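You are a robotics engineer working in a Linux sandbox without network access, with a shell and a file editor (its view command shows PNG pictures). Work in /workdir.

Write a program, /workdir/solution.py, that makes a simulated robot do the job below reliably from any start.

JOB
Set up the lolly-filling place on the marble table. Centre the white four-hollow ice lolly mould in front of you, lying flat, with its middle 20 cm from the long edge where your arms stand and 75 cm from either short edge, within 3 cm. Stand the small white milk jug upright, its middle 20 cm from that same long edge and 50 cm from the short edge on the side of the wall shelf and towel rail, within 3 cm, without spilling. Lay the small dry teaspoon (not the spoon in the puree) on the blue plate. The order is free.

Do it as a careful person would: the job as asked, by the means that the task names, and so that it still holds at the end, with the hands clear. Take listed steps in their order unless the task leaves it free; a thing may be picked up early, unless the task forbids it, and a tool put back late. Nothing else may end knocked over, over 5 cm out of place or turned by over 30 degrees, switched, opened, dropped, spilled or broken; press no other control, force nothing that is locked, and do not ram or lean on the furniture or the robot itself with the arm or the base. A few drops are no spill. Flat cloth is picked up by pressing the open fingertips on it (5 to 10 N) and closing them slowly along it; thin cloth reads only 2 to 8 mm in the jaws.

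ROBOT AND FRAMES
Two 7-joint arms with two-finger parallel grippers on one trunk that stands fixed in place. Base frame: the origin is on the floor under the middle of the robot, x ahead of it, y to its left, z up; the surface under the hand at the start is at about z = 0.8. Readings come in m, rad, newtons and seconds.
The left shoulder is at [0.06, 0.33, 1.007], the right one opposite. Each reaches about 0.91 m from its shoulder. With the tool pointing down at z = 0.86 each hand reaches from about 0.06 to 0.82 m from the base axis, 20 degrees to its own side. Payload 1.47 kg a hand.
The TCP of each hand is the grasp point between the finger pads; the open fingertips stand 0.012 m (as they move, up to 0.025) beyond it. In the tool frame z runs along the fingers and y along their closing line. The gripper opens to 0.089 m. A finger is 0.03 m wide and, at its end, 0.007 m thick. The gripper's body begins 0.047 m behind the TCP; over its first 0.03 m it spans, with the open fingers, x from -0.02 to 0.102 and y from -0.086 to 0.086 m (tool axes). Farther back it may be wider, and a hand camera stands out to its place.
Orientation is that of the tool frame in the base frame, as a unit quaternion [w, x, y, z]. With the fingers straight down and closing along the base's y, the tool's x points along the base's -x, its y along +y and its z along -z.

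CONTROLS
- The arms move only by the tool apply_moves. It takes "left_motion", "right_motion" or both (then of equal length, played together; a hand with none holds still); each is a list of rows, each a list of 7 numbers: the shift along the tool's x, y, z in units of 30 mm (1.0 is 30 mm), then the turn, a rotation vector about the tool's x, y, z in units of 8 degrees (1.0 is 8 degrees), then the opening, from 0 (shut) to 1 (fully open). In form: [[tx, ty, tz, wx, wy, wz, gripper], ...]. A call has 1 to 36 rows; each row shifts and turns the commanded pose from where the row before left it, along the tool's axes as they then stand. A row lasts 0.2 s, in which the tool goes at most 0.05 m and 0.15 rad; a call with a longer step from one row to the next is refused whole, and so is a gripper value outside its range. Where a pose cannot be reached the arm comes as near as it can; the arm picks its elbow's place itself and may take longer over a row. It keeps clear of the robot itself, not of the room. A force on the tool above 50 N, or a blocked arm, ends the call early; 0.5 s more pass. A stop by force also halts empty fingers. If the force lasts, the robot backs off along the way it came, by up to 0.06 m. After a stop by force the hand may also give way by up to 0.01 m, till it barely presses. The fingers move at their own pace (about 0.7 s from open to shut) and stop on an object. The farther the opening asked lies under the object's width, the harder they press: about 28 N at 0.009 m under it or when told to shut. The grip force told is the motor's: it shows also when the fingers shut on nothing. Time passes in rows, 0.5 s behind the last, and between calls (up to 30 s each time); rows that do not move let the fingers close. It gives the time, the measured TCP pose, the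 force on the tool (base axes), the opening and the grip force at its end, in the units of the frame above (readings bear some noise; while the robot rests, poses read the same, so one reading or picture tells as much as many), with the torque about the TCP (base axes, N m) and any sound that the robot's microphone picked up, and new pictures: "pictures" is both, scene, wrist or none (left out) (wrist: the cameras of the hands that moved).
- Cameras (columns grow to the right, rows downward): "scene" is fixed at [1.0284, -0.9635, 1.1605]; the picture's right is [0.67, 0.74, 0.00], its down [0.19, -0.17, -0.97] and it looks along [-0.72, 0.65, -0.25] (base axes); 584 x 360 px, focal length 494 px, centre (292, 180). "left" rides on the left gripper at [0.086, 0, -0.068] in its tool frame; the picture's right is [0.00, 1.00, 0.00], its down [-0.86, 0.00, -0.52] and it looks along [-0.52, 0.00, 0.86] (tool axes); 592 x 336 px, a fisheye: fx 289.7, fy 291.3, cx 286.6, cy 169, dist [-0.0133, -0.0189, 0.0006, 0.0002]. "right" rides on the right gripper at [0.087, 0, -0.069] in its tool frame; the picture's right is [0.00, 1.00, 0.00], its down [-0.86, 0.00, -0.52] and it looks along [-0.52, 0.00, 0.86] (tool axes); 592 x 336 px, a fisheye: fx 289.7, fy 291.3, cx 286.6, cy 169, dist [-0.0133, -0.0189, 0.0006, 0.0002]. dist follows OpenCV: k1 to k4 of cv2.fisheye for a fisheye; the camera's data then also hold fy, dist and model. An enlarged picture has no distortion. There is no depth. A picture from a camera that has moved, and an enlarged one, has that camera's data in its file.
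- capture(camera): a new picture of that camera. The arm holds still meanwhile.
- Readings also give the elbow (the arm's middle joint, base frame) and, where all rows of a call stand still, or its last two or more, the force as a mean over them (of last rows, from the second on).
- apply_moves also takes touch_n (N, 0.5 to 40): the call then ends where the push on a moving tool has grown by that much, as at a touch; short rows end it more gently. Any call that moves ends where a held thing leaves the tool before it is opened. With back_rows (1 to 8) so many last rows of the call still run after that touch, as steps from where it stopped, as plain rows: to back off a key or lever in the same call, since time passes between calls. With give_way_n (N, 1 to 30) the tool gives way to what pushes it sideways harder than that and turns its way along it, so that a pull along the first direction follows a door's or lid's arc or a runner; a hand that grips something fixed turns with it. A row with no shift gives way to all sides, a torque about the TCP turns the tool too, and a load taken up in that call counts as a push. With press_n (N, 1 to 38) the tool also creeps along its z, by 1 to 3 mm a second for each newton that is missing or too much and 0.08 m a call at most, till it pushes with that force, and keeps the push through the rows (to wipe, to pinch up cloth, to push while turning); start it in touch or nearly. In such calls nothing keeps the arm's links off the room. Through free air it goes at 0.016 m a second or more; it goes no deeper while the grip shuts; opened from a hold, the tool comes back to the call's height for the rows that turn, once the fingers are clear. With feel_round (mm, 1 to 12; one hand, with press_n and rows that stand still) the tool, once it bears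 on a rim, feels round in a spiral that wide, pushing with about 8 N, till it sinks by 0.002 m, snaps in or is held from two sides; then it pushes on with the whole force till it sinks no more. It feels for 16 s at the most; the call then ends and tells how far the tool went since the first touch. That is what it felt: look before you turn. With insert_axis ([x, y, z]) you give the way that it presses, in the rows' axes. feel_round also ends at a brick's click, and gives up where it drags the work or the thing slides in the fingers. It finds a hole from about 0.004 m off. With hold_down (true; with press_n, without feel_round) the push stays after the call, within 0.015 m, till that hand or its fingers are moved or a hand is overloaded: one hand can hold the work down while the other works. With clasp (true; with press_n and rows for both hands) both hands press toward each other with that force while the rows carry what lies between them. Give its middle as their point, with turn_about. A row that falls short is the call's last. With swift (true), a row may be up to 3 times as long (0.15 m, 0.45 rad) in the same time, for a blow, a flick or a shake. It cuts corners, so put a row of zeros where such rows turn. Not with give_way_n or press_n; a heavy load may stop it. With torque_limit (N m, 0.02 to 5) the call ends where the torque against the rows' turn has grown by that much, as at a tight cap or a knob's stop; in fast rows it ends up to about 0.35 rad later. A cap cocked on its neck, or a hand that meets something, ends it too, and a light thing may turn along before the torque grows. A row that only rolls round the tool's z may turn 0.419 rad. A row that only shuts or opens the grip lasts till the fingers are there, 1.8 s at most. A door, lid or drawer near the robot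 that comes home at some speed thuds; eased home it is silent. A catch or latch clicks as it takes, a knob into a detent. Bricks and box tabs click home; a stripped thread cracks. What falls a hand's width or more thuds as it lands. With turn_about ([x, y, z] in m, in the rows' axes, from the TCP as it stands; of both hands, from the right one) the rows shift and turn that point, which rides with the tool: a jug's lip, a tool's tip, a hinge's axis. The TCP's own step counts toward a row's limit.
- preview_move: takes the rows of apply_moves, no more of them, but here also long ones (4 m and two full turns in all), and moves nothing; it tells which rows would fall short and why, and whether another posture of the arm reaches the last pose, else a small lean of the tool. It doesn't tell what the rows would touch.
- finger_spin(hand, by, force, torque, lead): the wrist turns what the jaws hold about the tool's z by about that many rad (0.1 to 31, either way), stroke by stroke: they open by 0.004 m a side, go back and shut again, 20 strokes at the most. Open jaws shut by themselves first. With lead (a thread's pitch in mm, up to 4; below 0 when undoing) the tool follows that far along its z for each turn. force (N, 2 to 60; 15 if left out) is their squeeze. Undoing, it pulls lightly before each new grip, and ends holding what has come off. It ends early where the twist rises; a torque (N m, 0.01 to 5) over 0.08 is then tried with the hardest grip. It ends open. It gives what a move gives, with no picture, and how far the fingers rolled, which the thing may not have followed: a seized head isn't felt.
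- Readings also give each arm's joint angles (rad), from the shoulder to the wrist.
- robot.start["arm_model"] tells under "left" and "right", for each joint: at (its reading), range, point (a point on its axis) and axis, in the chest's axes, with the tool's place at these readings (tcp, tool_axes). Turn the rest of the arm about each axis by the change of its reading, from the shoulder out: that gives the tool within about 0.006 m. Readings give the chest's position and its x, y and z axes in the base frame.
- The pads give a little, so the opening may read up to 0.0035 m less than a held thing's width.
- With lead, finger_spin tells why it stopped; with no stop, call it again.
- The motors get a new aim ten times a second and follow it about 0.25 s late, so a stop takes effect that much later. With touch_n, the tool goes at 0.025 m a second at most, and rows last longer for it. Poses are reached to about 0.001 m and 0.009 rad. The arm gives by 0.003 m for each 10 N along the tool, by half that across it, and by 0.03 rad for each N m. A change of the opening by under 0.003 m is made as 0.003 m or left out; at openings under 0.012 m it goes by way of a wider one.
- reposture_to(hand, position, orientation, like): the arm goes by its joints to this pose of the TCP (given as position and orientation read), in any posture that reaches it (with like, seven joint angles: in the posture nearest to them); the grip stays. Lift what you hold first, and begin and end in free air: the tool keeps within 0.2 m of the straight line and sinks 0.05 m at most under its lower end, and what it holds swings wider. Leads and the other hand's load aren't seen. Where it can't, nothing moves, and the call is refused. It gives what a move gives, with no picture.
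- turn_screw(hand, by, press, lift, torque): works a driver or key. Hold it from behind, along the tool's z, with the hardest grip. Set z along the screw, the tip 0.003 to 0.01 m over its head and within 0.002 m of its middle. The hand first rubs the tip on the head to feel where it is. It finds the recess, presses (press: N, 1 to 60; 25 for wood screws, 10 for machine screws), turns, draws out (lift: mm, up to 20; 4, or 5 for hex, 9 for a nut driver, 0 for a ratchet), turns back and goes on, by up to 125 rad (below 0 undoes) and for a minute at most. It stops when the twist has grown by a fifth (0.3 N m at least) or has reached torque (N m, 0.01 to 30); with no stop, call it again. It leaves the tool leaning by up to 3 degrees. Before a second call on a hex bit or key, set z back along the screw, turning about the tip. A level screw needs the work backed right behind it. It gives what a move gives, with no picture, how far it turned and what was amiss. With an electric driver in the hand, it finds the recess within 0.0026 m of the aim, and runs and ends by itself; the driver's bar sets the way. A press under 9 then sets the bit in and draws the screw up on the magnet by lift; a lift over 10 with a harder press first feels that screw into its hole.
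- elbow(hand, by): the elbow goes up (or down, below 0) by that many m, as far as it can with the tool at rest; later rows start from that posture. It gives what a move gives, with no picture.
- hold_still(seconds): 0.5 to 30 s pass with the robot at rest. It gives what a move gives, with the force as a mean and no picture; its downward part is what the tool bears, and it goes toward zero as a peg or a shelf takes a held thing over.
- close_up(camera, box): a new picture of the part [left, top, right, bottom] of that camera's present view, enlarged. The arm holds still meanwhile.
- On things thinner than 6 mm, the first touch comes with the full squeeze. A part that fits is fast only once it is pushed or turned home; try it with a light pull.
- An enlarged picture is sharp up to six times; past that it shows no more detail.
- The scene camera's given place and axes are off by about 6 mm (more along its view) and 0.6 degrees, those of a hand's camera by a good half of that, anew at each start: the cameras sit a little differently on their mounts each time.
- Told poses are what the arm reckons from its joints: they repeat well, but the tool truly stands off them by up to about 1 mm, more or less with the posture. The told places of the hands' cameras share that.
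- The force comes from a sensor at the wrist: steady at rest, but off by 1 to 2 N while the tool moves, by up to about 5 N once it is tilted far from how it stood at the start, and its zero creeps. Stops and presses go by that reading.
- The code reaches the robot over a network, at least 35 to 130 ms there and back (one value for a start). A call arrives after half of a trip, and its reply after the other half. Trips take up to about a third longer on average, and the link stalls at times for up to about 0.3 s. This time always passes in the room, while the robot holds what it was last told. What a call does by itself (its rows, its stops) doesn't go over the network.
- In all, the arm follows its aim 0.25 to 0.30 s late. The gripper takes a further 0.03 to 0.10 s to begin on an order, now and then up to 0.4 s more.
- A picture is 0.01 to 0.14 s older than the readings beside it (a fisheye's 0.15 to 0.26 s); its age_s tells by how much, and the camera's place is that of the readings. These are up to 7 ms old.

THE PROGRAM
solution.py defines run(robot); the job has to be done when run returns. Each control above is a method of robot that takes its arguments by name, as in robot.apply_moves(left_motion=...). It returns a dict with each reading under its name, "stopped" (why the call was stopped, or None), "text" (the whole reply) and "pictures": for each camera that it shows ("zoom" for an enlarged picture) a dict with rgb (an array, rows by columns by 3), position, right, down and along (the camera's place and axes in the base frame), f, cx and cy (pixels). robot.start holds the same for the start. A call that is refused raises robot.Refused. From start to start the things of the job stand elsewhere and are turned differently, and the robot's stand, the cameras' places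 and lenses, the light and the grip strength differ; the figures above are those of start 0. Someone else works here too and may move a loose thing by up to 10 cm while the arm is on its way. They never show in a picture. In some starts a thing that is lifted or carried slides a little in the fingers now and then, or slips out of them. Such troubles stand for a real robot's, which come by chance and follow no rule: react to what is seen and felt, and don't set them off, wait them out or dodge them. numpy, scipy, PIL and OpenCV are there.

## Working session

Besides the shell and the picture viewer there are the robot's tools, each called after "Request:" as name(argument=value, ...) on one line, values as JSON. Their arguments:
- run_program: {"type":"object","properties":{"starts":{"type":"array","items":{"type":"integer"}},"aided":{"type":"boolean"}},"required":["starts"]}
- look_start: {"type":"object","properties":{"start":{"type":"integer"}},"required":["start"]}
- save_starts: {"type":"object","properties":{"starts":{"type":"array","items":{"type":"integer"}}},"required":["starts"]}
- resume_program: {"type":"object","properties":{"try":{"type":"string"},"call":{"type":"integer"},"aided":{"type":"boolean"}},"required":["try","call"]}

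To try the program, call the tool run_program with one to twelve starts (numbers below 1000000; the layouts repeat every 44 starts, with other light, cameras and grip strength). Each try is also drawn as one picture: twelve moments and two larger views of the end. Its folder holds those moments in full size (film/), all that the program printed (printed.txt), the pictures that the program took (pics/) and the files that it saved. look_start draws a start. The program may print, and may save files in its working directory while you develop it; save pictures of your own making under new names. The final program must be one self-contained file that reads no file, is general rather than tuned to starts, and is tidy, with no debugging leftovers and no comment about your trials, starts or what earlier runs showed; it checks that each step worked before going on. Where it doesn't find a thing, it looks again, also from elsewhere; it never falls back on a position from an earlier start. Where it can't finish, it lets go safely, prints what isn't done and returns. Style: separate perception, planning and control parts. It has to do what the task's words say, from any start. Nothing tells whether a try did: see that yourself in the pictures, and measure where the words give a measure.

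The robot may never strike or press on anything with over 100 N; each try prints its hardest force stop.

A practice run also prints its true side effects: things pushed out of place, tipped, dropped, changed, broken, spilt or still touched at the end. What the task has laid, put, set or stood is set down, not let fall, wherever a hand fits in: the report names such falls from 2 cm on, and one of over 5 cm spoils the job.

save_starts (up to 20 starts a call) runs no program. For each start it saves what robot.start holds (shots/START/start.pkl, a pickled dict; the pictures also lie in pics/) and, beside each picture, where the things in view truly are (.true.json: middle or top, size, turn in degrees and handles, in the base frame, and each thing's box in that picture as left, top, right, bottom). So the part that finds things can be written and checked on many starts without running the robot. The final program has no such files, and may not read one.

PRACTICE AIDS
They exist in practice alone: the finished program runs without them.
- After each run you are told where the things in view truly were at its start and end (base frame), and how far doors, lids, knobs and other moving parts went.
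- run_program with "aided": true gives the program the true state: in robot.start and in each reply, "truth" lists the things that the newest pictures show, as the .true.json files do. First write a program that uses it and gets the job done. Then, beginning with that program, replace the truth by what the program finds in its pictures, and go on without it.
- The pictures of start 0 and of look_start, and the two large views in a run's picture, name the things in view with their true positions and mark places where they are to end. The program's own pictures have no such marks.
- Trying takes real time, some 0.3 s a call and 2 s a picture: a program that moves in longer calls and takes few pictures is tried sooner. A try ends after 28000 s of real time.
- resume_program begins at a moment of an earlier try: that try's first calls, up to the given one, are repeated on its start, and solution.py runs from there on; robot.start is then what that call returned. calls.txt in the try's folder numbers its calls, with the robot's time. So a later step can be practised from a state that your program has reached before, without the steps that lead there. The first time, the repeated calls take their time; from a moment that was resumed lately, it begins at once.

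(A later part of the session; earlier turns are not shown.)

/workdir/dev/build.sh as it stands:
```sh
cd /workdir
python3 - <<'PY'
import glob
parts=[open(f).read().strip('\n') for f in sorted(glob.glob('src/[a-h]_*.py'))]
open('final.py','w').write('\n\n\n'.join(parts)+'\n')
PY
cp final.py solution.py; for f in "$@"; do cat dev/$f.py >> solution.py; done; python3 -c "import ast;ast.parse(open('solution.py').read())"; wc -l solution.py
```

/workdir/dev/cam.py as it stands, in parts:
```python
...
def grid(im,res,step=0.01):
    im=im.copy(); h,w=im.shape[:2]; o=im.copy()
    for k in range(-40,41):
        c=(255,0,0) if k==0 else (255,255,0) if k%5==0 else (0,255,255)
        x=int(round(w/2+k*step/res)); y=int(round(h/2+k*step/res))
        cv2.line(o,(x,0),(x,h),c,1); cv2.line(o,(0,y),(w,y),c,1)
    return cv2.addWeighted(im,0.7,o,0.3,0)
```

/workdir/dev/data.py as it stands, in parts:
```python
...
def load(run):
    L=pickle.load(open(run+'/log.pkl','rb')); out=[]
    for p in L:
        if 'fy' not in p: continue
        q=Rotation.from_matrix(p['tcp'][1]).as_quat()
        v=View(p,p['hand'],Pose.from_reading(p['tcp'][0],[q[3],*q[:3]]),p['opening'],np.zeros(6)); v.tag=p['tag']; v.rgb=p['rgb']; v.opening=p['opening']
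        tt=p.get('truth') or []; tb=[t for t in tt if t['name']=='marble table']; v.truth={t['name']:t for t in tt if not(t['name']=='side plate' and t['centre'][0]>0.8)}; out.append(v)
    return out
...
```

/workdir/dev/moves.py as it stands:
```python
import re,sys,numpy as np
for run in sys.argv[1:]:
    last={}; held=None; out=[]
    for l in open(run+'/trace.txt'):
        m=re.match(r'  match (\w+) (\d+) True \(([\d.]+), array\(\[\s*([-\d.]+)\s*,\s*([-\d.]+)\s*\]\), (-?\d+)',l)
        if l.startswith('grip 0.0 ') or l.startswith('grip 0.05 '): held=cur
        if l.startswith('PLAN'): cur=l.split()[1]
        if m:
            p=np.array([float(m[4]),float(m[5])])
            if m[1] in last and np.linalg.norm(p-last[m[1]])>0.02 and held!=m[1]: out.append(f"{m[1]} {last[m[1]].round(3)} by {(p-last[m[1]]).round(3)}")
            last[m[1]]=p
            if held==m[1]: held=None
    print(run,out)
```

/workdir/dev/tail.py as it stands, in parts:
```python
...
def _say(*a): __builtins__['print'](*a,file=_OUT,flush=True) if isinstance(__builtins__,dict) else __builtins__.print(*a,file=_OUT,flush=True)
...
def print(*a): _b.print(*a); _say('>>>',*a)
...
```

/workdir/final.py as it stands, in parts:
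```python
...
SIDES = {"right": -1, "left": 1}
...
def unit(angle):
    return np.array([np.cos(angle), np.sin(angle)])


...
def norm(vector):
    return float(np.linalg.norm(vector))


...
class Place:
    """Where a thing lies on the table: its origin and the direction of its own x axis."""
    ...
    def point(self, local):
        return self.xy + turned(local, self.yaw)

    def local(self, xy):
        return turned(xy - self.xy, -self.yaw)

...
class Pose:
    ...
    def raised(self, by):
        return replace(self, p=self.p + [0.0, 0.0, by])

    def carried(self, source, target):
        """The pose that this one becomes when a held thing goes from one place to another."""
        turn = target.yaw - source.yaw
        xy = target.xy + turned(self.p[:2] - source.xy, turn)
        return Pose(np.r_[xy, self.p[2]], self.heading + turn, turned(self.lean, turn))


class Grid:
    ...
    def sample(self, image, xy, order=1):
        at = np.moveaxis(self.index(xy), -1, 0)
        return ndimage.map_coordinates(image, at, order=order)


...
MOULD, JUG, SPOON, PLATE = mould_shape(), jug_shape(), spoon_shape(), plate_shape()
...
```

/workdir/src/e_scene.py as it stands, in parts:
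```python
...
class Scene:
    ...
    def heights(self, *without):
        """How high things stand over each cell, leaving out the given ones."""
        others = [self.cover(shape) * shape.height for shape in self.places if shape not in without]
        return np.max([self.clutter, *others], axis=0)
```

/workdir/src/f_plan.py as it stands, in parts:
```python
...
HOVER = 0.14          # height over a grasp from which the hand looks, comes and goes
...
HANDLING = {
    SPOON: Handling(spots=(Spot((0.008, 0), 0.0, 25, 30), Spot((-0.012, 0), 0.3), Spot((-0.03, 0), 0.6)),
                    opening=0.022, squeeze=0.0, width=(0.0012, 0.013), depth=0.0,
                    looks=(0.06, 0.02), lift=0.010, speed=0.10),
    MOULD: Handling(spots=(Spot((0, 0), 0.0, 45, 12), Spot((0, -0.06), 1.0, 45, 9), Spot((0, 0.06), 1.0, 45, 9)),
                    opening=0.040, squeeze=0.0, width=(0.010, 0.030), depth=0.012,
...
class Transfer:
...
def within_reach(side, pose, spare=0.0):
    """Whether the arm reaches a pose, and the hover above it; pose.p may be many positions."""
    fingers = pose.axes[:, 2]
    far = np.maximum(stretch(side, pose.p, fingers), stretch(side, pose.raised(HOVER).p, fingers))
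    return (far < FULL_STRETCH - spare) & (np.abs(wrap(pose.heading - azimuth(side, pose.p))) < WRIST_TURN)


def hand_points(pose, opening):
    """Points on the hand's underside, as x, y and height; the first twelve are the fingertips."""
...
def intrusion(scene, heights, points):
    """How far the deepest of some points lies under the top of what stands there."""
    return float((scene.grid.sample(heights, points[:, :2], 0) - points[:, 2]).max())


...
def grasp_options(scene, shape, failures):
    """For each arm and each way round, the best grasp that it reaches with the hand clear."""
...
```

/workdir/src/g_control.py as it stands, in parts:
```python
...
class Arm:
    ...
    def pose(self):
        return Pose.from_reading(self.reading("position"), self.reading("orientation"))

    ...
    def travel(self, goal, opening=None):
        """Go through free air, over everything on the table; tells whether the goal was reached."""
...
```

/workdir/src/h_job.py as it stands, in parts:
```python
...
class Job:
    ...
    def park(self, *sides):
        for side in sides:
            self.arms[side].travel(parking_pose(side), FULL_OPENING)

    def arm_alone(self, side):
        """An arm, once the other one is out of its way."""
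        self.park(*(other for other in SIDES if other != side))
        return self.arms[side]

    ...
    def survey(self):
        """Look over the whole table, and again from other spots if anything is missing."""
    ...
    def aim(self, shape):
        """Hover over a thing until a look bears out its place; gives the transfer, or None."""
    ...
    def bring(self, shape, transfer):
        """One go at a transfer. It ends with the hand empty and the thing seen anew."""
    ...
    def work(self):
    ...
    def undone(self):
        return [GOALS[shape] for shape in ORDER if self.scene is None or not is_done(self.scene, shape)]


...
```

Request:
run_program(starts=[11,14,15,16,17,18,19,20,22,24,25,26])

```text
start 11: the program ran to its end; ended at 329 s after 128 calls; force stops 0; side effects: none; picture: runs/013_start11/film.png
truly, at the start (base frame, m): milk jug middle [0.35, -0.318, 0.85], turned -90.0 degrees; marble table top [0.65, 0.1, 0.8], turned -90.0 degrees; teaspoon middle [0.7, -0.15, 0.807], turned -90.0 degrees; dessert plate top [0.43, 0.38, 0.806], turned -90.0 degrees; ice lolly mould middle [0.654, 0.028, 0.813], turned -137.0 degrees; lolly stick middle [0.564, -0.285, 0.821], turned -87.0 degrees; side plate middle [0.43, 0.38, 0.81], turned -90.0 degrees; lolly stick middle [0.584, -0.285, 0.821], turned -92.0 degrees; lolly stick middle [0.605, -0.285, 0.821], turned -88.0 degrees; saucer middle [0.595, -0.285, 0.81], turned -90.0 degrees; lolly stick middle [0.626, -0.285, 0.821], turned -94.0 degrees; spoon middle [0.669, 0.296, 0.857], turned -50.0 degrees; bowl middle [0.702, 0.257, 0.837], turned -90.0 degrees
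truly, at the end (base frame, m): milk jug middle [0.424, -0.156, 0.85], turned -89.0 degrees; marble table top [0.65, 0.1, 0.8], turned -90.0 degrees; teaspoon middle [0.428, 0.381, 0.813], turned 165.0 degrees; dessert plate top [0.43, 0.38, 0.806], turned -90.0 degrees; ice lolly mould middle [0.414, 0.101, 0.813], turned -90.0 degrees; dial middle [0.57, 0.57, 0.848], turned to 0.0 degrees (shut 0.0, open 355.0); side plate middle [0.43, 0.38, 0.81], turned -90.0 degrees; kitchen timer middle [0.57, 0.57, 0.817], turned -102.0 degrees; banana middle [0.55, 0.73, 0.819], turned -78.0 degrees; silicone spatula middle [0.62, -0.52, 0.806], turned -8.0 degrees
truly, parts that move: dial turns from 0 (shut) to 355 (open) degrees: 0 at the start, 0 to 0 on the way, 0 at the end
The mould, the jug and the teaspoon are in place.

start 14: the program ran to its end; ended at 301 s after 111 calls; force stops 0; side effects: none; picture: runs/013_start14/film.png
truly, at the start (base frame, m): milk jug middle [0.3, -0.418, 0.85], turned -90.0 degrees; marble table top [0.6, 0.0, 0.8], turned -90.0 degrees; teaspoon middle [0.65, -0.25, 0.807], turned -90.0 degrees; dessert plate top [0.38, 0.28, 0.806], turned -90.0 degrees; ice lolly mould middle [0.604, -0.072, 0.813], turned -137.0 degrees; spoon middle [0.619, 0.196, 0.857], turned -50.0 degrees; bowl middle [0.652, 0.157, 0.837], turned -90.0 degrees; lolly stick middle [0.514, -0.385, 0.821], turned -87.0 degrees; lolly stick middle [0.534, -0.385, 0.821], turned -92.0 degrees; side plate middle [0.38, 0.28, 0.81], turned -90.0 degrees; lolly stick middle [0.555, -0.385, 0.821], turned -88.0 degrees; saucer middle [0.545, -0.385, 0.81], turned -90.0 degrees; lolly stick middle [0.576, -0.385, 0.821], turned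 -94.0 degrees; lettuce middle [0.808, 0.119, 0.844], turned -90.0 degrees; dial middle [0.52, 0.47, 0.848], turned to 0.0 degrees (shut 0.0, open 355.0)
truly, at the end (base frame, m): milk jug middle [0.375, -0.258, 0.85], turned -90.0 degrees; marble table top [0.6, 0.0, 0.8], turned -90.0 degrees; teaspoon middle [0.378, 0.281, 0.813], turned 165.0 degrees; dessert plate top [0.38, 0.28, 0.806], turned -90.0 degrees; ice lolly mould middle [0.365, 0.003, 0.813], turned -90.0 degrees; banana middle [0.5, 0.63, 0.819], turned -78.0 degrees; dial middle [0.52, 0.47, 0.848], turned to 0.0 degrees (shut 0.0, open 355.0); kitchen timer middle [0.52, 0.47, 0.817], turned -102.0 degrees; lolly stick middle [0.514, -0.385, 0.821], turned -87.0 degrees; lolly stick middle [0.534, -0.385, 0.821], turned -92.0 degrees; silicone spatula middle [0.57, -0.62, 0.806], turned -8.0 degrees; lolly stick middle [0.555, -0.385, 0.821], turned -88.0 degrees; saucer middle [0.545, -0.385, 0.81], turned -90.0 degrees; lolly stick middle [0.576, -0.385, 0.821], turned -94.0 degrees; side plate middle [0.38, 0.28, 0.81], turned -90.0 degrees
truly, parts that move: dial turns from 0 (shut) to 355 (open) degrees: 0 at the start, 0 to 0 on the way, 0 at the end; kitchen scale tare button slides from 0 (shut) to 2 (open) mm: -0 at the start, -0 to -0 on the way, -0 at the end
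The mould, the jug and the teaspoon are in place.

start 15: the program ran to its end; ended at 321 s after 123 calls; force stops 0; side effects: none; picture: runs/013_start15/film.png
truly, at the start (base frame, m): milk jug middle [0.3, -0.318, 0.85], turned -90.0 degrees; marble table top [0.6, 0.1, 0.8], turned -90.0 degrees; teaspoon middle [0.65, -0.15, 0.807], turned -90.0 degrees; dessert plate top [0.38, 0.38, 0.806], turned -90.0 degrees; ice lolly mould middle [0.604, 0.028, 0.813], turned -137.0 degrees; lolly stick middle [0.514, -0.285, 0.821], turned -87.0 degrees; lolly stick middle [0.534, -0.285, 0.821], turned -92.0 degrees; lolly stick middle [0.555, -0.285, 0.821], turned -88.0 degrees; saucer middle [0.545, -0.285, 0.81], turned -90.0 degrees; lolly stick middle [0.576, -0.285, 0.821], turned -94.0 degrees; spoon middle [0.619, 0.296, 0.857], turned -50.0 degrees; bowl middle [0.652, 0.257, 0.837], turned -90.0 degrees; side plate middle [0.38, 0.38, 0.81], turned -90.0 degrees; lettuce middle [0.808, 0.219, 0.844], turned -90.0 degrees; silicone spatula middle [0.57, -0.52, 0.806], turned -8.0 degrees
truly, at the end (base frame, m): milk jug middle [0.375, -0.161, 0.85], turned -93.0 degrees; marble table top [0.6, 0.1, 0.8], turned -90.0 degrees; teaspoon middle [0.384, 0.378, 0.813], turned -138.0 degrees; dessert plate top [0.38, 0.38, 0.806], turned -90.0 degrees; ice lolly mould middle [0.365, 0.098, 0.813], turned -89.0 degrees; dial middle [0.52, 0.57, 0.848], turned to 0.0 degrees (shut 0.0, open 355.0); kitchen timer middle [0.52, 0.57, 0.817], turned -102.0 degrees; side plate middle [0.38, 0.38, 0.81], turned -90.0 degrees; banana middle [0.5, 0.73, 0.819], turned -78.0 degrees; silicone spatula middle [0.57, -0.52, 0.806],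 turned -8.0 degrees; lolly stick middle [0.514, -0.285, 0.821], turned -87.0 degrees
truly, parts that move: dial turns from 0 (shut) to 355 (open) degrees: 0 at the start, 0 to 0 on the way, 0 at the end
teaspoon: it does not show where it was
The mould, the jug and the teaspoon are in place.

start 16: the program ran to its end; ended at 332 s after 129 calls; force stops 0; side effects: none; picture: runs/013_start16/film.png
truly, at the start (base frame, m): milk jug middle [0.35, -0.368, 0.85], turned -90.0 degrees; marble table top [0.65, 0.05, 0.8], turned -90.0 degrees; teaspoon middle [0.7, -0.2, 0.807], turned -90.0 degrees; dessert plate top [0.43, 0.33, 0.806], turned -90.0 degrees; ice lolly mould middle [0.654, -0.022, 0.813], turned -137.0 degrees; lolly stick middle [0.564, -0.335, 0.821], turned -87.0 degrees; lolly stick middle [0.584, -0.335, 0.821], turned -92.0 degrees; side plate middle [0.43, 0.33, 0.81], turned -90.0 degrees; lolly stick middle [0.605, -0.335, 0.821], turned -88.0 degrees; saucer middle [0.595, -0.335, 0.81], turned -90.0 degrees; lolly stick middle [0.626, -0.335, 0.821], turned -94.0 degrees; spoon middle [0.669, 0.246, 0.857], turned -50.0 degrees; bowl middle [0.702, 0.207, 0.837], turned -90.0 degrees
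truly, at the end (base frame, m): milk jug middle [0.428, -0.211, 0.85], turned -87.0 degrees; marble table top [0.65, 0.05, 0.8], turned -90.0 degrees; teaspoon middle [0.43, 0.328, 0.813], turned -166.0 degrees; dessert plate top [0.43, 0.33, 0.806], turned -90.0 degrees; ice lolly mould middle [0.421, 0.05, 0.813], turned -90.0 degrees; dial middle [0.57, 0.52, 0.848], turned to 0.0 degrees (shut 0.0, open 355.0); banana middle [0.55, 0.68, 0.819], turned -78.0 degrees; kitchen timer middle [0.57, 0.52, 0.817], turned -102.0 degrees; side plate middle [0.43, 0.33, 0.81], turned -90.0 degrees; silicone spatula middle [0.62, -0.57, 0.806], turned -8.0 degrees; lolly stick middle [0.564, -0.335, 0.821], turned -87.0 degrees; lolly stick middle [0.584, -0.335, 0.821], turned -92.0 degrees
truly, parts that move: dial turns from 0 (shut) to 355 (open) degrees: 0 at the start, 0 to 0 on the way, 0 at the end; kitchen scale tare button slides from 0 (shut) to 2 (open) mm: -0 at the start, -0 to -0 on the way, -0 at the end
The mould, the jug and the teaspoon are in place.

start 17: the program ran to its end; ended at 320 s after 122 calls; force stops 0; side effects: none; picture: runs/013_start17/film.png
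truly, at the start (base frame, m): milk jug middle [0.3, -0.418, 0.85], turned -90.0 degrees; marble table top [0.6, 0.0, 0.8], turned -90.0 degrees; teaspoon middle [0.65, -0.25, 0.807], turned -90.0 degrees; dessert plate top [0.38, 0.28, 0.806], turned -90.0 degrees; ice lolly mould middle [0.604, -0.072, 0.813], turned -137.0 degrees; spoon middle [0.619, 0.196, 0.857], turned -50.0 degrees; bowl middle [0.652, 0.157, 0.837], turned -90.0 degrees; side plate middle [0.38, 0.28, 0.81], turned -90.0 degrees; lolly stick middle [0.514, -0.385, 0.821], turned -87.0 degrees; lolly stick middle [0.534, -0.385, 0.821], turned -92.0 degrees; lolly stick middle [0.555, -0.385, 0.821], turned -88.0 degrees; saucer middle [0.545, -0.385, 0.81], turned -90.0 degrees; lolly stick middle [0.576, -0.385, 0.821], turned -94.0 degrees; lettuce middle [0.808, 0.119, 0.844], turned -90.0 degrees; dial middle [0.52, 0.47, 0.848], turned to 0.0 degrees (shut 0.0, open 355.0); kitchen timer middle [0.52, 0.47, 0.817], turned -102.0 degrees
truly, at the end (base frame, m): milk jug middle [0.376, -0.262, 0.85], turned -91.0 degrees; marble table top [0.6, 0.0, 0.8], turned -90.0 degrees; teaspoon middle [0.38, 0.281, 0.813], turned -179.0 degrees; dessert plate top [0.38, 0.28, 0.806], turned -90.0 degrees; ice lolly mould middle [0.367, -0.001, 0.813], turned -91.0 degrees; banana middle [0.5, 0.63, 0.819], turned -78.0 degrees; dial middle [0.52, 0.47, 0.848], turned to 0.0 degrees (shut 0.0, open 355.0); kitchen timer middle [0.52, 0.47, 0.817], turned -102.0 degrees; lolly stick middle [0.514, -0.385, 0.821], turned -87.0 degrees; lolly stick middle [0.534, -0.385, 0.821], turned -92.0 degrees; silicone spatula middle [0.57, -0.62, 0.806], turned -8.0 degrees; lolly stick middle [0.555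, -0.385, 0.821], turned -88.0 degrees; saucer middle [0.545, -0.385, 0.81], turned -90.0 degrees; lolly stick middle [0.576, -0.385, 0.821], turned -94.0 degrees; side plate middle [0.38, 0.28, 0.81], turned -90.0 degrees
truly, parts that move: dial turns from 0 (shut) to 355 (open) degrees: 0 at the start, 0 to 0 on the way, 0 at the end; kitchen scale tare button slides from 0 (shut) to 2 (open) mm: -0 at the start, -0 to -0 on the way, -0 at the end
mould: it does not show where it was
The mould, the jug and the teaspoon are in place.

start 18: the program ran to its end; ended at 295 s after 113 calls; force stops 0; side effects: none; picture: runs/013_start18/film.png
truly, at the start (base frame, m): milk jug middle [0.3, -0.318, 0.85], turned -90.0 degrees; marble table top [0.6, 0.1, 0.8], turned -90.0 degrees; teaspoon middle [0.65, -0.15, 0.807], turned -90.0 degrees; dessert plate top [0.38, 0.38, 0.806], turned -90.0 degrees; ice lolly mould middle [0.604, 0.028, 0.813], turned -137.0 degrees; side plate middle [0.38, 0.38, 0.81], turned -90.0 degrees; spoon middle [0.619, 0.296, 0.857], turned -50.0 degrees; bowl middle [0.652, 0.257, 0.837], turned -90.0 degrees; lolly stick middle [0.514, -0.285, 0.821], turned -87.0 degrees; lolly stick middle [0.534, -0.285, 0.821], turned -92.0 degrees; lolly stick middle [0.555, -0.285, 0.821], turned -88.0 degrees; saucer middle [0.545, -0.285, 0.81], turned -90.0 degrees; lolly stick middle [0.576, -0.285, 0.821], turned -94.0 degrees; dial middle [0.52, 0.57, 0.848], turned to 0.0 degrees (shut 0.0, open 355.0); lettuce middle [0.808, 0.22, 0.844], turned -90.0 degrees
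truly, at the end (base frame, m): milk jug middle [0.375, -0.16, 0.85], turned -90.0 degrees; marble table top [0.6, 0.1, 0.8], turned -90.0 degrees; teaspoon middle [0.38, 0.376, 0.813], turned -15.0 degrees; dessert plate top [0.38, 0.38, 0.806], turned -90.0 degrees; ice lolly mould middle [0.367, 0.099, 0.813], turned -90.0 degrees; dial middle [0.52, 0.57, 0.848], turned to 0.0 degrees (shut 0.0, open 355.0); kitchen timer middle [0.52, 0.57, 0.817], turned -102.0 degrees; side plate middle [0.38, 0.38, 0.81], turned -90.0 degrees; banana middle [0.5, 0.73, 0.819], turned -78.0 degrees; silicone spatula middle [0.57, -0.52, 0.806], turned -8.0 degrees; lolly stick middle [0.514, -0.285, 0.821], turned -87.0 degrees
truly, parts that move: dial turns from 0 (shut) to 355 (open) degrees: 0 at the start, 0 to 0 on the way, 0 at the end
The mould, the jug and the teaspoon are in place.

start 19: the program ran to its end; ended at 302 s after 116 calls; force stops 0; side effects: none; picture: runs/013_start19/film.png
truly, at the start (base frame, m): milk jug middle [0.3, -0.318, 0.85], turned -90.0 degrees; marble table top [0.6, 0.1, 0.8], turned -90.0 degrees; teaspoon middle [0.65, -0.15, 0.807], turned -90.0 degrees; dessert plate top [0.38, 0.38, 0.806], turned -90.0 degrees; ice lolly mould middle [0.604, 0.028, 0.813], turned -137.0 degrees; spoon middle [0.619, 0.296, 0.857], turned -50.0 degrees; bowl middle [0.652, 0.257, 0.837], turned -90.0 degrees; side plate middle [0.38, 0.38, 0.81], turned -90.0 degrees; lolly stick middle [0.514, -0.285, 0.821], turned -87.0 degrees; lolly stick middle [0.534, -0.285, 0.821], turned -92.0 degrees; lolly stick middle [0.555, -0.285, 0.821], turned -88.0 degrees; saucer middle [0.545, -0.285, 0.81], turned -90.0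 degrees; lolly stick middle [0.576, -0.285, 0.821], turned -94.0 degrees; lettuce middle [0.808, 0.219, 0.844], turned -90.0 degrees
truly, at the end (base frame, m): milk jug middle [0.376, -0.161, 0.85], turned -89.0 degrees; marble table top [0.6, 0.1, 0.8], turned -90.0 degrees; teaspoon middle [0.377, 0.377, 0.813], turned -15.0 degrees; dessert plate top [0.38, 0.38, 0.806], turned -90.0 degrees; ice lolly mould middle [0.365, 0.099, 0.813], turned -90.0 degrees; dial middle [0.52, 0.57, 0.848], turned to 0.0 degrees (shut 0.0, open 355.0); kitchen timer middle [0.52, 0.57, 0.817], turned -102.0 degrees; side plate middle [0.38, 0.38, 0.81], turned -90.0 degrees; banana middle [0.5, 0.73, 0.819], turned -78.0 degrees; silicone spatula middle [0.57, -0.52, 0.806], turned -8.0 degrees; lolly stick middle [0.514, -0.285, 0.821], turned -87.0 degrees
truly, parts that move: dial turns from 0 (shut) to 355 (open) degrees: 0 at the start, 0 to 0 on the way, 0 at the end
The mould, the jug and the teaspoon are in place.

start 20: the program ran to its end; ended at 305 s after 114 calls; force stops 0; side effects: none; picture: runs/013_start20/film.png
truly, at the start (base frame, m): milk jug middle [0.3, -0.318, 0.85], turned -90.0 degrees; marble table top [0.6, 0.1, 0.8], turned -90.0 degrees; teaspoon middle [0.65, -0.15, 0.807], turned -90.0 degrees; dessert plate top [0.38, 0.38, 0.806], turned -90.0 degrees; ice lolly mould middle [0.604, 0.028, 0.813], turned -137.0 degrees; lolly stick middle [0.514, -0.285, 0.821], turned -87.0 degrees; lolly stick middle [0.534, -0.285, 0.821], turned -92.0 degrees; lolly stick middle [0.555, -0.285, 0.821], turned -88.0 degrees; saucer middle [0.545, -0.285, 0.81], turned -90.0 degrees; lolly stick middle [0.576,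 -0.285, 0.821], turned -94.0 degrees; spoon middle [0.619, 0.296, 0.857], turned -50.0 degrees; side plate middle [0.38, 0.38, 0.81], turned -90.0 degrees; bowl middle [0.652, 0.257, 0.837], turned -90.0 degrees; silicone spatula middle [0.57, -0.52, 0.806], turned -8.0 degrees
truly, at the end (base frame, m): milk jug middle [0.376, -0.156, 0.85], turned -91.0 degrees; marble table top [0.6, 0.1, 0.8], turned -90.0 degrees; teaspoon middle [0.386, 0.38, 0.813], turned 0.0 degrees; dessert plate top [0.38, 0.38, 0.806], turned -90.0 degrees; ice lolly mould middle [0.365, 0.099, 0.813], turned -89.0 degrees; dial middle [0.52, 0.57, 0.848], turned to 0.0 degrees (shut 0.0, open 355.0); kitchen timer middle [0.52, 0.57, 0.817], turned -102.0 degrees; side plate middle [0.38, 0.38, 0.81], turned -90.0 degrees; banana middle [0.5, 0.73, 0.819], turned -78.0 degrees; silicone spatula middle [0.57, -0.52, 0.806], turned -8.0 degrees; lolly stick middle [0.514, -0.285, 0.821], turned -87.0 degrees
truly, parts that move: dial turns from 0 (shut) to 355 (open) degrees: 0 at the start, 0 to 0 on the way, 0 at the end
The mould, the jug and the teaspoon are in place.

start 22: the program ran to its end; ended at 296 s after 111 calls; force stops 0; side effects: none; picture: runs/013_start22/film.png
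truly, at the start (base frame, m): milk jug middle [0.35, -0.468, 0.85], turned -90.0 degrees; marble table top [0.65, -0.05, 0.8], turned -90.0 degrees; teaspoon middle [0.7, -0.3, 0.807], turned -90.0 degrees; dessert plate top [0.43, 0.23, 0.806], turned -90.0 degrees; ice lolly mould middle [0.654, -0.122, 0.813], turned -137.0 degrees; spoon middle [0.669, 0.146, 0.857], turned -50.0 degrees; bowl middle [0.702, 0.107, 0.837], turned -90.0 degrees; side plate middle [0.43, 0.23, 0.81], turned -90.0 degrees; lolly stick middle [0.564, -0.435, 0.821], turned -87.0 degrees; lolly stick middle [0.584, -0.435, 0.821], turned -92.0 degrees; lolly stick middle [0.605, -0.435, 0.821], turned -88.0 degrees; saucer middle [0.595, -0.435, 0.81], turned -90.0 degrees; dial middle [0.57, 0.42, 0.848], turned to 0.0 degrees (shut 0.0, open 355.0); lettuce middle [0.858, 0.069, 0.844], turned -90.0 degrees; lolly stick middle [0.626, -0.435, 0.821], turned -94.0 degrees; kitchen timer middle [0.57, 0.42, 0.817], turned -102.0 degrees
truly, at the end (base frame, m): milk jug middle [0.423, -0.313, 0.85], turned -89.0 degrees; marble table top [0.65, -0.05, 0.8], turned -90.0 degrees; teaspoon middle [0.429, 0.229, 0.813], turned 164.0 degrees; dessert plate top [0.43, 0.23, 0.806], turned -90.0 degrees; ice lolly mould middle [0.417, -0.051, 0.813], turned -90.0 degrees; banana middle [0.55, 0.58, 0.819], turned -78.0 degrees; dial middle [0.57, 0.42, 0.848], turned to 0.0 degrees (shut 0.0, open 355.0); lolly stick middle [0.564, -0.435, 0.821], turned -87.0 degrees; kitchen timer middle [0.57, 0.42, 0.817], turned -102.0 degrees; lolly stick middle [0.584, -0.435, 0.821], turned -92.0 degrees; lolly stick middle [0.605, -0.435, 0.821], turned -88.0 degrees; saucer middle [0.595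, -0.435, 0.81], turned -90.0 degrees; lolly stick middle [0.626, -0.435, 0.821], turned -94.0 degrees; silicone spatula middle [0.62, -0.67, 0.806], turned -8.0 degrees
truly, parts that move: dial turns from 0 (shut) to 355 (open) degrees: 0 at the start, 0 to 0 on the way, 0 at the end; kitchen scale tare button slides from 0 (shut) to 2 (open) mm: -0 at the start, -0 to -0 on the way, -0 at the end
The mould, the jug and the teaspoon are in place.

start 24: the program ran to its end; ended at 331 s after 124 calls; force stops 0; side effects: none; picture: runs/013_start24/film.png
truly, at the start (base frame, m): milk jug middle [0.3, -0.268, 0.85], turned -90.0 degrees; marble table top [0.6, 0.15, 0.8], turned -90.0 degrees; teaspoon middle [0.65, -0.1, 0.807], turned -90.0 degrees; dessert plate top [0.38, 0.43, 0.806], turned -90.0 degrees; ice lolly mould middle [0.604, 0.078, 0.813], turned -137.0 degrees; lolly stick middle [0.514, -0.235, 0.821], turned -87.0 degrees; lolly stick middle [0.534, -0.235, 0.821], turned -92.0 degrees; lolly stick middle [0.555, -0.235, 0.821], turned -88.0 degrees; saucer middle [0.545, -0.235, 0.81], turned -90.0 degrees; lolly stick middle [0.576, -0.235, 0.821], turned -94.0 degrees; side plate middle [0.38, 0.43, 0.81], turned -90.0 degrees; spoon middle [0.619, 0.346, 0.857], turned -50.0 degrees; bowl middle [0.652, 0.307, 0.837], turned -90.0 degrees
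truly, at the end (base frame, m): milk jug middle [0.378, -0.107, 0.85], turned -85.0 degrees; marble table top [0.6, 0.15, 0.8], turned -90.0 degrees; teaspoon middle [0.381, 0.43, 0.813], turned -15.0 degrees; dessert plate top [0.38, 0.43, 0.806], turned -90.0 degrees; ice lolly mould middle [0.365, 0.15, 0.813], turned -91.0 degrees; dial middle [0.52, 0.62, 0.848], turned to 0.0 degrees (shut 0.0, open 355.0); side plate middle [0.38, 0.43, 0.81], turned -90.0 degrees; kitchen timer middle [0.52, 0.62, 0.817], turned -102.0 degrees; banana middle [0.5, 0.78, 0.819], turned -78.0 degrees; silicone spatula middle [0.57, -0.47, 0.806], turned -8.0 degrees
truly, parts that move: dial turns from 0 (shut) to 355 (open) degrees: 0 at the start, 0 to 0 on the way, 0 at the end
teaspoon: it slipped out of the fingers
The mould, the jug and the teaspoon are in place.

start 25: the program ran to its end; ended at 293 s after 111 calls; force stops 0; side effects: none; picture: runs/013_start25/film.png
truly, at the start (base frame, m): milk jug middle [0.35, -0.468, 0.85], turned -90.0 degrees; marble table top [0.65, -0.05, 0.8], turned -90.0 degrees; teaspoon middle [0.7, -0.3, 0.807], turned -90.0 degrees; dessert plate top [0.43, 0.23, 0.806], turned -90.0 degrees; ice lolly mould middle [0.654, -0.122, 0.813], turned -137.0 degrees; spoon middle [0.669, 0.146, 0.857], turned -50.0 degrees; lolly stick middle [0.564, -0.435, 0.821], turned -87.0 degrees; bowl middle [0.702, 0.107, 0.837], turned -90.0 degrees; lolly stick middle [0.584, -0.435, 0.821], turned -92.0 degrees; lolly stick middle [0.605, -0.435, 0.821], turned -88.0 degrees; saucer middle [0.595, -0.435, 0.81], turned -90.0 degrees; side plate middle [0.43, 0.23, 0.81], turned -90.0 degrees; lolly stick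 middle [0.626, -0.435, 0.821], turned -94.0 degrees; linen drawer middle [0.457, -0.345, 0.698], slid to 0.0 (shut 0.0, open 0.34); lettuce middle [0.858, 0.069, 0.844], turned -90.0 degrees; cutlery drawer middle [0.457, 0.245, 0.698], slid to 0.0 (shut 0.0, open 0.34)
truly, at the end (base frame, m): milk jug middle [0.428, -0.308, 0.85], turned -91.0 degrees; marble table top [0.65, -0.05, 0.8], turned -90.0 degrees; teaspoon middle [0.429, 0.232, 0.813], turned 165.0 degrees; dessert plate top [0.43, 0.23, 0.806], turned -90.0 degrees; ice lolly mould middle [0.416, -0.049, 0.813], turned -91.0 degrees; banana middle [0.55, 0.58, 0.819], turned -78.0 degrees; dial middle [0.57, 0.42, 0.848], turned to 0.0 degrees (shut 0.0, open 355.0); lolly stick middle [0.564, -0.435, 0.821], turned -87.0 degrees; kitchen timer middle [0.57, 0.42, 0.817], turned -102.0 degrees; lolly stick middle [0.584, -0.435, 0.821], turned -92.0 degrees; lolly stick middle [0.605, -0.435, 0.821], turned -88.0 degrees; saucer middle [0.595, -0.435, 0.81], turned -90.0 degrees; lolly stick middle [0.626, -0.435, 0.821], turned -94.0 degrees; silicone spatula middle [0.62, -0.67, 0.806], turned -8.0 degrees
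truly, parts that move: linen drawer slides from 0 (shut) to 340 (open) mm: 0 at the start, 0 to 0 on the way, 0 at the end; cutlery drawer slides from 0 (shut) to 340 (open) mm: 0 at the start, 0 to 0 on the way, 0 at the end; dial turns from 0 (shut) to 355 (open) degrees: 0 at the start, 0 to 0 on the way, 0 at the end; kitchen scale tare button slides from 0 (shut) to 2 (open) mm: -0 at the start, -0 to -0 on the way, -0 at the end
The mould, the jug and the teaspoon are in place.

start 26: the program ran to its end; ended at 296 s after 114 calls; force stops 0; side effects: none; picture: runs/013_start26/film.png
truly, at the start (base frame, m): milk jug middle [0.3, -0.318, 0.85], turned -90.0 degrees; marble table top [0.6, 0.1, 0.8], turned -90.0 degrees; teaspoon middle [0.65, -0.15, 0.807], turned -90.0 degrees; dessert plate top [0.38, 0.38, 0.806], turned -90.0 degrees; ice lolly mould middle [0.604, 0.028, 0.813], turned -137.0 degrees; lolly stick middle [0.514, -0.285, 0.821], turned -87.0 degrees; lolly stick middle [0.534, -0.285, 0.821], turned -92.0 degrees; lolly stick middle [0.555, -0.285, 0.821], turned -88.0 degrees; lolly stick middle [0.576, -0.285, 0.821], turned -94.0 degrees; saucer middle [0.545, -0.285, 0.81], turned -90.0 degrees; silicone spatula middle [0.57, -0.52, 0.806], turned -8.0 degrees; side plate middle [0.38, 0.38, 0.81], turned -90.0 degrees; spoon middle [0.619, 0.296, 0.857], turned -50.0 degrees; bowl middle [0.652, 0.257, 0.837], turned -90.0 degrees
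truly, at the end (base frame, m): milk jug middle [0.375, -0.154, 0.85], turned -91.0 degrees; marble table top [0.6, 0.1, 0.8], turned -90.0 degrees; teaspoon middle [0.384, 0.38, 0.813], turned 1.0 degrees; dessert plate top [0.38, 0.38, 0.806], turned -90.0 degrees; ice lolly mould middle [0.366, 0.099, 0.813], turned -90.0 degrees; dial middle [0.52, 0.57, 0.848], turned to 0.0 degrees (shut 0.0, open 355.0); kitchen timer middle [0.52, 0.57, 0.817], turned -102.0 degrees; side plate middle [0.38, 0.38, 0.81], turned -90.0 degrees; banana middle [0.5, 0.73, 0.819], turned -78.0 degrees; silicone spatula middle [0.57, -0.52, 0.806], turned -8.0 degrees; lolly stick middle [0.514, -0.285, 0.821], turned -87.0 degrees
truly, parts that move: dial turns from 0 (shut) to 355 (open) degrees: 0 at the start, 0 to 0 on the way, 0 at the end
The mould, the jug and the teaspoon are in place.
```

```bash
cd /workdir && cat > dev/stats.py <<'EOF'
import re,sys,numpy as np,ast,collections
D=collections.defaultdict(list)
for run in sys.argv[1:]:
    phase=''
    for l in open(run+'/trace.txt'):
        if l.startswith('RESURVEY'): phase='re'
        if l.startswith('    cand'): cand=ast.literal_eval(l[9:])
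        m=re.match(r'  match (\w+) (\d+) (\w+) (?:\(([\d.]+), array\(\[\s*([-\d.]+)\s*,\s*([-\d.]+)\s*\]\), (-?\d+))?',l)
        if m:
            if m[3]=='False': print(run,phase,l.strip(),cand); continue
            p=np.array([float(m[5]),float(m[6])])
            riv=max([c[0] for c in cand if np.linalg.norm(p-c[1])>0.012] or [0])
            D[(m[1],int(m[2]),phase)].append((float(m[4]),float(m[4])-riv,riv))
for k in sorted(D):
    a=np.array(D[k]); print(k,len(a),'score min/med',a[:,0].min(),np.median(a[:,0]).round(2),'margin min',a[:,1].min().round(2),'rival max',a[:,2].max())
EOF
python3 dev/stats.py runs/010_* runs/013_*; python3 dev/moves.py runs/013_*; grep -h "PLAN" runs/013_*/trace.txt | cut -c1-200 | sort | awk '{print}' | sed 's/array//g;s/np.float64//;s/3.141592653589793/pi/' | cut -c1-130
```

```text
('jug', 1, '') 42 score min/med 0.6 0.71 margin min 0.15 rival max 0.54
('jug', 4, '') 20 score min/med 0.61 0.66 margin min 0.28 rival max 0.34
('jug', 12, '') 20 score min/med 0.56 0.61 margin min 0.17 rival max 0.41
('jug', 12, 're') 12 score min/med 0.61 0.64 margin min 0.2 rival max 0.43
('mould', 1, '') 46 score min/med 0.55 0.63 margin min 0.12 rival max 0.54
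('mould', 4, '') 20 score min/med 0.56 0.64 margin min 0.13 rival max 0.54
('mould', 12, '') 20 score min/med 0.56 0.6 margin min 0.15 rival max 0.48
('mould', 12, 're') 12 score min/med 0.61 0.63 margin min 0.14 rival max 0.49
('plate', 1, '') 39 score min/med 0.57 0.9 margin min 0.39 rival max 0.52
('plate', 4, '') 20 score min/med 0.83 0.9 margin min 0.83 rival max 0.0
('plate', 12, '') 20 score min/med 0.87 0.92 margin min 0.18 rival max 0.77
('plate', 12, 're') 12 score min/med 0.86 0.92 margin min 0.18 rival max 0.75
('teaspoon', 1, '') 66 score min/med 0.53 0.71 margin min 0.09 rival max 0.55
('teaspoon', 4, '') 20 score min/med 0.6 0.7 margin min 0.28 rival max 0.38
('teaspoon', 12, '') 20 score min/med 0.58 0.64 margin min 0.12 rival max 0.48
('teaspoon', 12, 're') 12 score min/med 0.58 0.62 margin min 0.11 rival max 0.49
runs/013_start11 []
runs/013_start14 []
runs/013_start15 ['teaspoon [ 0.648 -0.148] by [0.083 0.019]']
runs/013_start16 []
runs/013_start17 ['mould [ 0.619 -0.087] by [-0.066 -0.03 ]']
runs/013_start18 []
runs/013_start19 []
runs/013_start20 []
runs/013_start22 []
runs/013_start24 []
runs/013_start25 []
runs/013_start26 []
PLAN jug (('left', 0.0), (0, 0), ([0., 0.]), 'floor', 0.0, 0.02, True, 0.22, ([ 0.3766, -0.0907]), -87, (0.014))
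PLAN jug (('right', 0.0), (0, 0), ([0., 0.]), 'floor', 0.0, 0.06, True, 0.25, ([ 0.4236, -0.2925]), -87, (0.014))
PLAN jug (('right', 0.0), (0, 0), ([0., 0.]), 'floor', 0.0, 0.06, True, 0.25, ([ 0.4276, -0.2905]), -88, (0.014))
PLAN jug (('right', 0.0), (0, 0), ([0., 0.]), 'floor', 0.0, 0.06, True, 0.28, ([ 0.3755, -0.2385]), -87, (0.014))
PLAN jug (('right', 0.0), (0, 0), ([0., 0.]), 'floor', 0.0, 0.06, True, 0.29, ([ 0.3756, -0.2425]), -88, (0.014))
PLAN jug (('right', 0.0), (0, 0), ([0., 0.]), 'floor', 0.0, 0.07, True, 0.27, ([ 0.4273, -0.1905]), -86, (0.014))
PLAN jug (('right', pi), (0, 0), ([0., 0.]), 'floor', 0.0, 0.07, True, 0.29, ([ 0.3756, -0.1405]), -88, (0.014))
PLAN jug (('right', pi), (0, 0), ([0., 0.]), 'floor', 0.0, 0.07, True, 0.29, ([ 0.3756, -0.1405]), -88, (0.014))
PLAN jug (('right', pi), (0, 0), ([0., 0.]), 'floor', 0.0, 0.07, True, 0.29, ([ 0.3758, -0.1425]), -89, (0.014))
PLAN jug (('right', pi), (0, 0), ([0., 0.]), 'floor', 0.0, 0.07, True, 0.29, ([ 0.3759, -0.1425]), -90, (0.014))
PLAN jug (('right', pi), (0, 0), ([0., 0.]), 'floor', 0.0, 0.07, True, 0.33, ([ 0.3756, -0.1425]), -88, (0.014))
PLAN jug (('right', pi), (0, 0), ([0., 0.]), 'floor', 0.0, 0.08, True, 0.28, ([ 0.4236, -0.1405]), -87, (0.014))
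PLAN mould (('left', 0.0), (0, 0), ([ 5., -0.]), 'floor', 0.0, 0.12, True, 0.54, ([0.434, 0.1  ]), 0, (0.014))
PLAN mould (('left', 0.0), (0, 0), ([0., 0.]), 'floor', 0.0, 0.0, True, 0.29, ([ 0.386, -0.002]), 0, (0.014))
PLAN mould (('left', 0.0), (0, 0), ([0., 0.]), 'floor', 0.0, 0.02, True, 0.43, ([0.386, 0.098]), 0, (0.014))
PLAN mould (('left', 0.0), (0, 0), ([0., 0.]), 'floor', 0.0, 0.02, True, 0.43, ([0.388 , 0.1498]), 0, (0.014))
PLAN mould (('left', 0.0), (0, 0), ([0., 0.]), 'floor', 0.0, 0.02, True, 0.44, ([0.386, 0.098]), 0, (0.014))
PLAN mould (('left', 0.0), (0, 0), ([0., 0.]), 'floor', 0.0, 0.02, True, 0.45, ([0.386, 0.098]), 0, (0.014))
PLAN mould (('left', 0.0), (0, 0), ([0., 0.]), 'floor', 0.0, 0.02, True, 0.45, ([0.386, 0.1  ]), 0, (0.014))
PLAN mould (('left', 0.0), (0, 0), ([0., 0.]), 'floor', 0.0, 0.02, True, 0.45, ([0.386, 0.1  ]), 0, (0.014))
PLAN mould (('right', 0.0), (0, 0), ([ 5., -0.]), 'floor', 0.0, 0.16, True, 0.54, ([0.438, 0.05 ]), 0, (0.014))
PLAN mould (('right', 0.0), (0, 0), ([0., 0.]), 'floor', 0.0, 0.06, True, 0.5, ([ 0.386, -0.002]), 0, (0.014))
PLAN mould (('right', 0.0), (0, 0), ([0., 0.]), 'floor', 0.0, 0.06, True, 0.53, ([ 0.438, -0.05 ]), 0, (0.014))
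PLAN mould (('right', 0.0), (0, 0), ([0., 0.]), 'floor', 0.0, 0.06, True, 0.55, ([ 0.434, -0.052]), 0, (0.014))
PLAN mould (('right', 0.0), (0, 0), ([0., 0.]), 'floor', 0.0, 0.06, True, 0.55, ([0.386, 0.002]), 0, (0.014))
PLAN teaspoon (('left', 0.0), (0.008, 0), ([ 5., -0.]), 'floor', 0.0, 0.17, True, 1.99, ([0.3819, 0.4297]), -14, (0.03))
PLAN teaspoon (('left', 0.0), (0.008, 0), ([25.,  6.]), 'floor', 0.0, 1.07, True, 3.24, ([0.3824, 0.3809]), 1, (0.03))
PLAN teaspoon (('left', 0.0), (0.008, 0), ([25.,  6.]), 'floor', 0.0, 1.07, True, 3.27, ([0.3813, 0.3808]), 1, (0.03))
PLAN teaspoon (('left', 0.0), (0.008, 0), ([25.,  6.]), 'floor', 0.0, 1.07, True, 3.31, ([0.3816, 0.3794]), 1, (0.03))
PLAN teaspoon (('left', 0.0), (0.008, 0), ([25.,  6.]), 'floor', 0.0, 1.07, True, 3.33, ([0.3802, 0.3774]), -15, (0.03))
PLAN teaspoon (('left', 0.0), (0.008, 0), ([25.,  6.]), 'floor', 0.0, 1.07, True, 3.37, ([0.3817, 0.3773]), -15, (0.03))
PLAN teaspoon (('left', 0.0), (0.008, 0), ([25., -0.]), 'floor', 0.0, 0.55, True, 2.92, ([0.3819, 0.4297]), -15, (0.03000000000000
PLAN teaspoon (('left', pi), (0.008, 0), ([0., 0.]), 'floor', 0.0, 0.03, True, 1.39, ([0.4296, 0.3288]), 195, (0.03000000000000002
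PLAN teaspoon (('left', pi), (0.008, 0), ([0., 0.]), 'floor', 0.0, 0.03, True, 1.39, ([0.4316, 0.38  ]), 165, (0.03000000000000002
PLAN teaspoon (('right', pi), (0.008, 0), ([0., 0.]), 'floor', 0.0, 0.07, False, 3.98, ([ 0.4201, -0.0885]), -195, (0.019999999999
PLAN teaspoon (('right', pi), (0.008, 0), ([0., 0.]), 'floor', 0.0, 0.07, False, 4.0, ([ 0.4191, -0.1372]), -195, (0.0100000000000
PLAN teaspoon (('right', pi), (0.008, 0), ([0., 0.]), 'floor', 0.0, 0.07, True, 2.33, ([0.3794, 0.2805]), -179, (0.030000000000000
PLAN teaspoon (('right', pi), (0.008, 0), ([0., 0.]), 'floor', 0.0, 0.07, True, 2.33, ([0.3804, 0.2808]), -194, (0.030000000000000
PLAN teaspoon (('right', pi), (0.008, 0), ([0., 0.]), 'floor', 0.0, 0.08, True, 2.28, ([0.4301, 0.2312]), -194, (0.030000000000000
PLAN teaspoon (('right', pi), (0.008, 0), ([0., 0.]), 'floor', 0.0, 0.08, True, 2.37, ([0.4298, 0.2278]), -195, (0.030000000000000
PLAN teaspoon (('right', pi), (0.008, 0), ([20., -0.]), 'floor', 0.0, 0.46, True, 2.69, ([0.3816, 0.3794]), -138, (0.03))
```

```bash
cd /workdir && python3 - <<'EOF'
import json,glob
out={}
for s in range(32):
    for f in glob.glob(f'shots/{s}/**/*.true.json',recursive=True):
        d=json.load(open(f)); d=d if isinstance(d,list) else d.get('things',d)
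        for t in d:
            if t['name']=='marble table': out[s]=tuple(t.get('centre',t.get('top'))[:2])
print(out)
EOF
cat > dev/x_perturb.py <<'EOF'

_run=run
def run(robot):
    job=Job(robot); job.survey(); S=job.scene; rng=np.random.default_rng()
    for shape in (SPOON,MOULD):
        job.aim(shape); src=S.places[shape]; G=None
        for _ in range(300):
            a=rng.uniform(-np.pi,np.pi) if rng.random()<0.4 else rng.uniform(-1.2,0.9)
            tgt=Place(src.xy+rng.uniform(0.08,0.105)*unit(a),src.yaw+rng.uniform(-.3,.3))
            if S.grid.sample(S.heights(shape),tgt.point(shape.footprint),0).max()>0.012: continue
            S.places[shape]=tgt; opts=sorted(grasp_options(S,shape,Counter()),key=lambda g:g.cost); S.places[shape]=src
            if not opts: print('NO GRASP at',shape.name,S.table.local(tgt.xy),np.degrees(tgt.yaw))
            opts=[g for g in opts if g.floor==0 and within_reach(g.side,g.pose.carried(tgt,src)) and intrusion(S,S.heights(shape),hand_points(g.pose.carried(tgt,src),HANDLING[shape].opening))<0.012]
            if opts: G=opts[0]; break
        if G is None: continue
        g=replace(G,pose=G.pose.carried(tgt,src)); arm=job.arm_alone(g.side); arm.travel(g.pose.raised(HOVER),HANDLING[shape].opening)
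        print('perturb',shape.name,src.xy,'->',tgt.xy,round(np.degrees(tgt.yaw)))
        job.bring(shape,Transfer(g,[(src,0.012),(tgt,0.012)],False,0))
    job.park(*SIDES); print('REAL RUN'); _say('REAL')
    new=Job(robot)
    for s in SIDES: new.arms[s].reply=job.arms[s].reply
    new.work(); new.park(*SIDES); print(new.undone())
EOF
bash dev/build.sh tail x_perturb
```

```text
{0: (0.6, -0.05), 1: (0.7, 0.0), 2: (0.7, 0.1), 3: (0.6, 0.05), 4: (0.6, 0.0), 5: (0.6, 0.15), 6: (0.65, 0.05), 7: (0.6, 0.15), 8: (0.65, 0.0), 9: (0.6, 0.05), 10: (0.7, -0.05), 11: (0.65, 0.1), 12: (0.6, 0.0), 13: (0.6, -0.05), 14: (0.6, 0.0), 15: (0.6, 0.1), 16: (0.65, 0.05), 17: (0.6, 0.0), 18: (0.6, 0.1), 19: (0.6, 0.1), 20: (0.6, 0.1), 21: (0.7, 0.1), 22: (0.65, -0.05), 23: (0.65, 0.15), 24: (0.6, 0.15), 25: (0.65, -0.05), 26: (0.6, 0.1), 27: (0.6, 0.05), 28: (0.6, -0.05), 29: (0.65, 0.0), 30: (0.7, 0.1), 31: (0.7, 0.1)}
1305 solution.py
```

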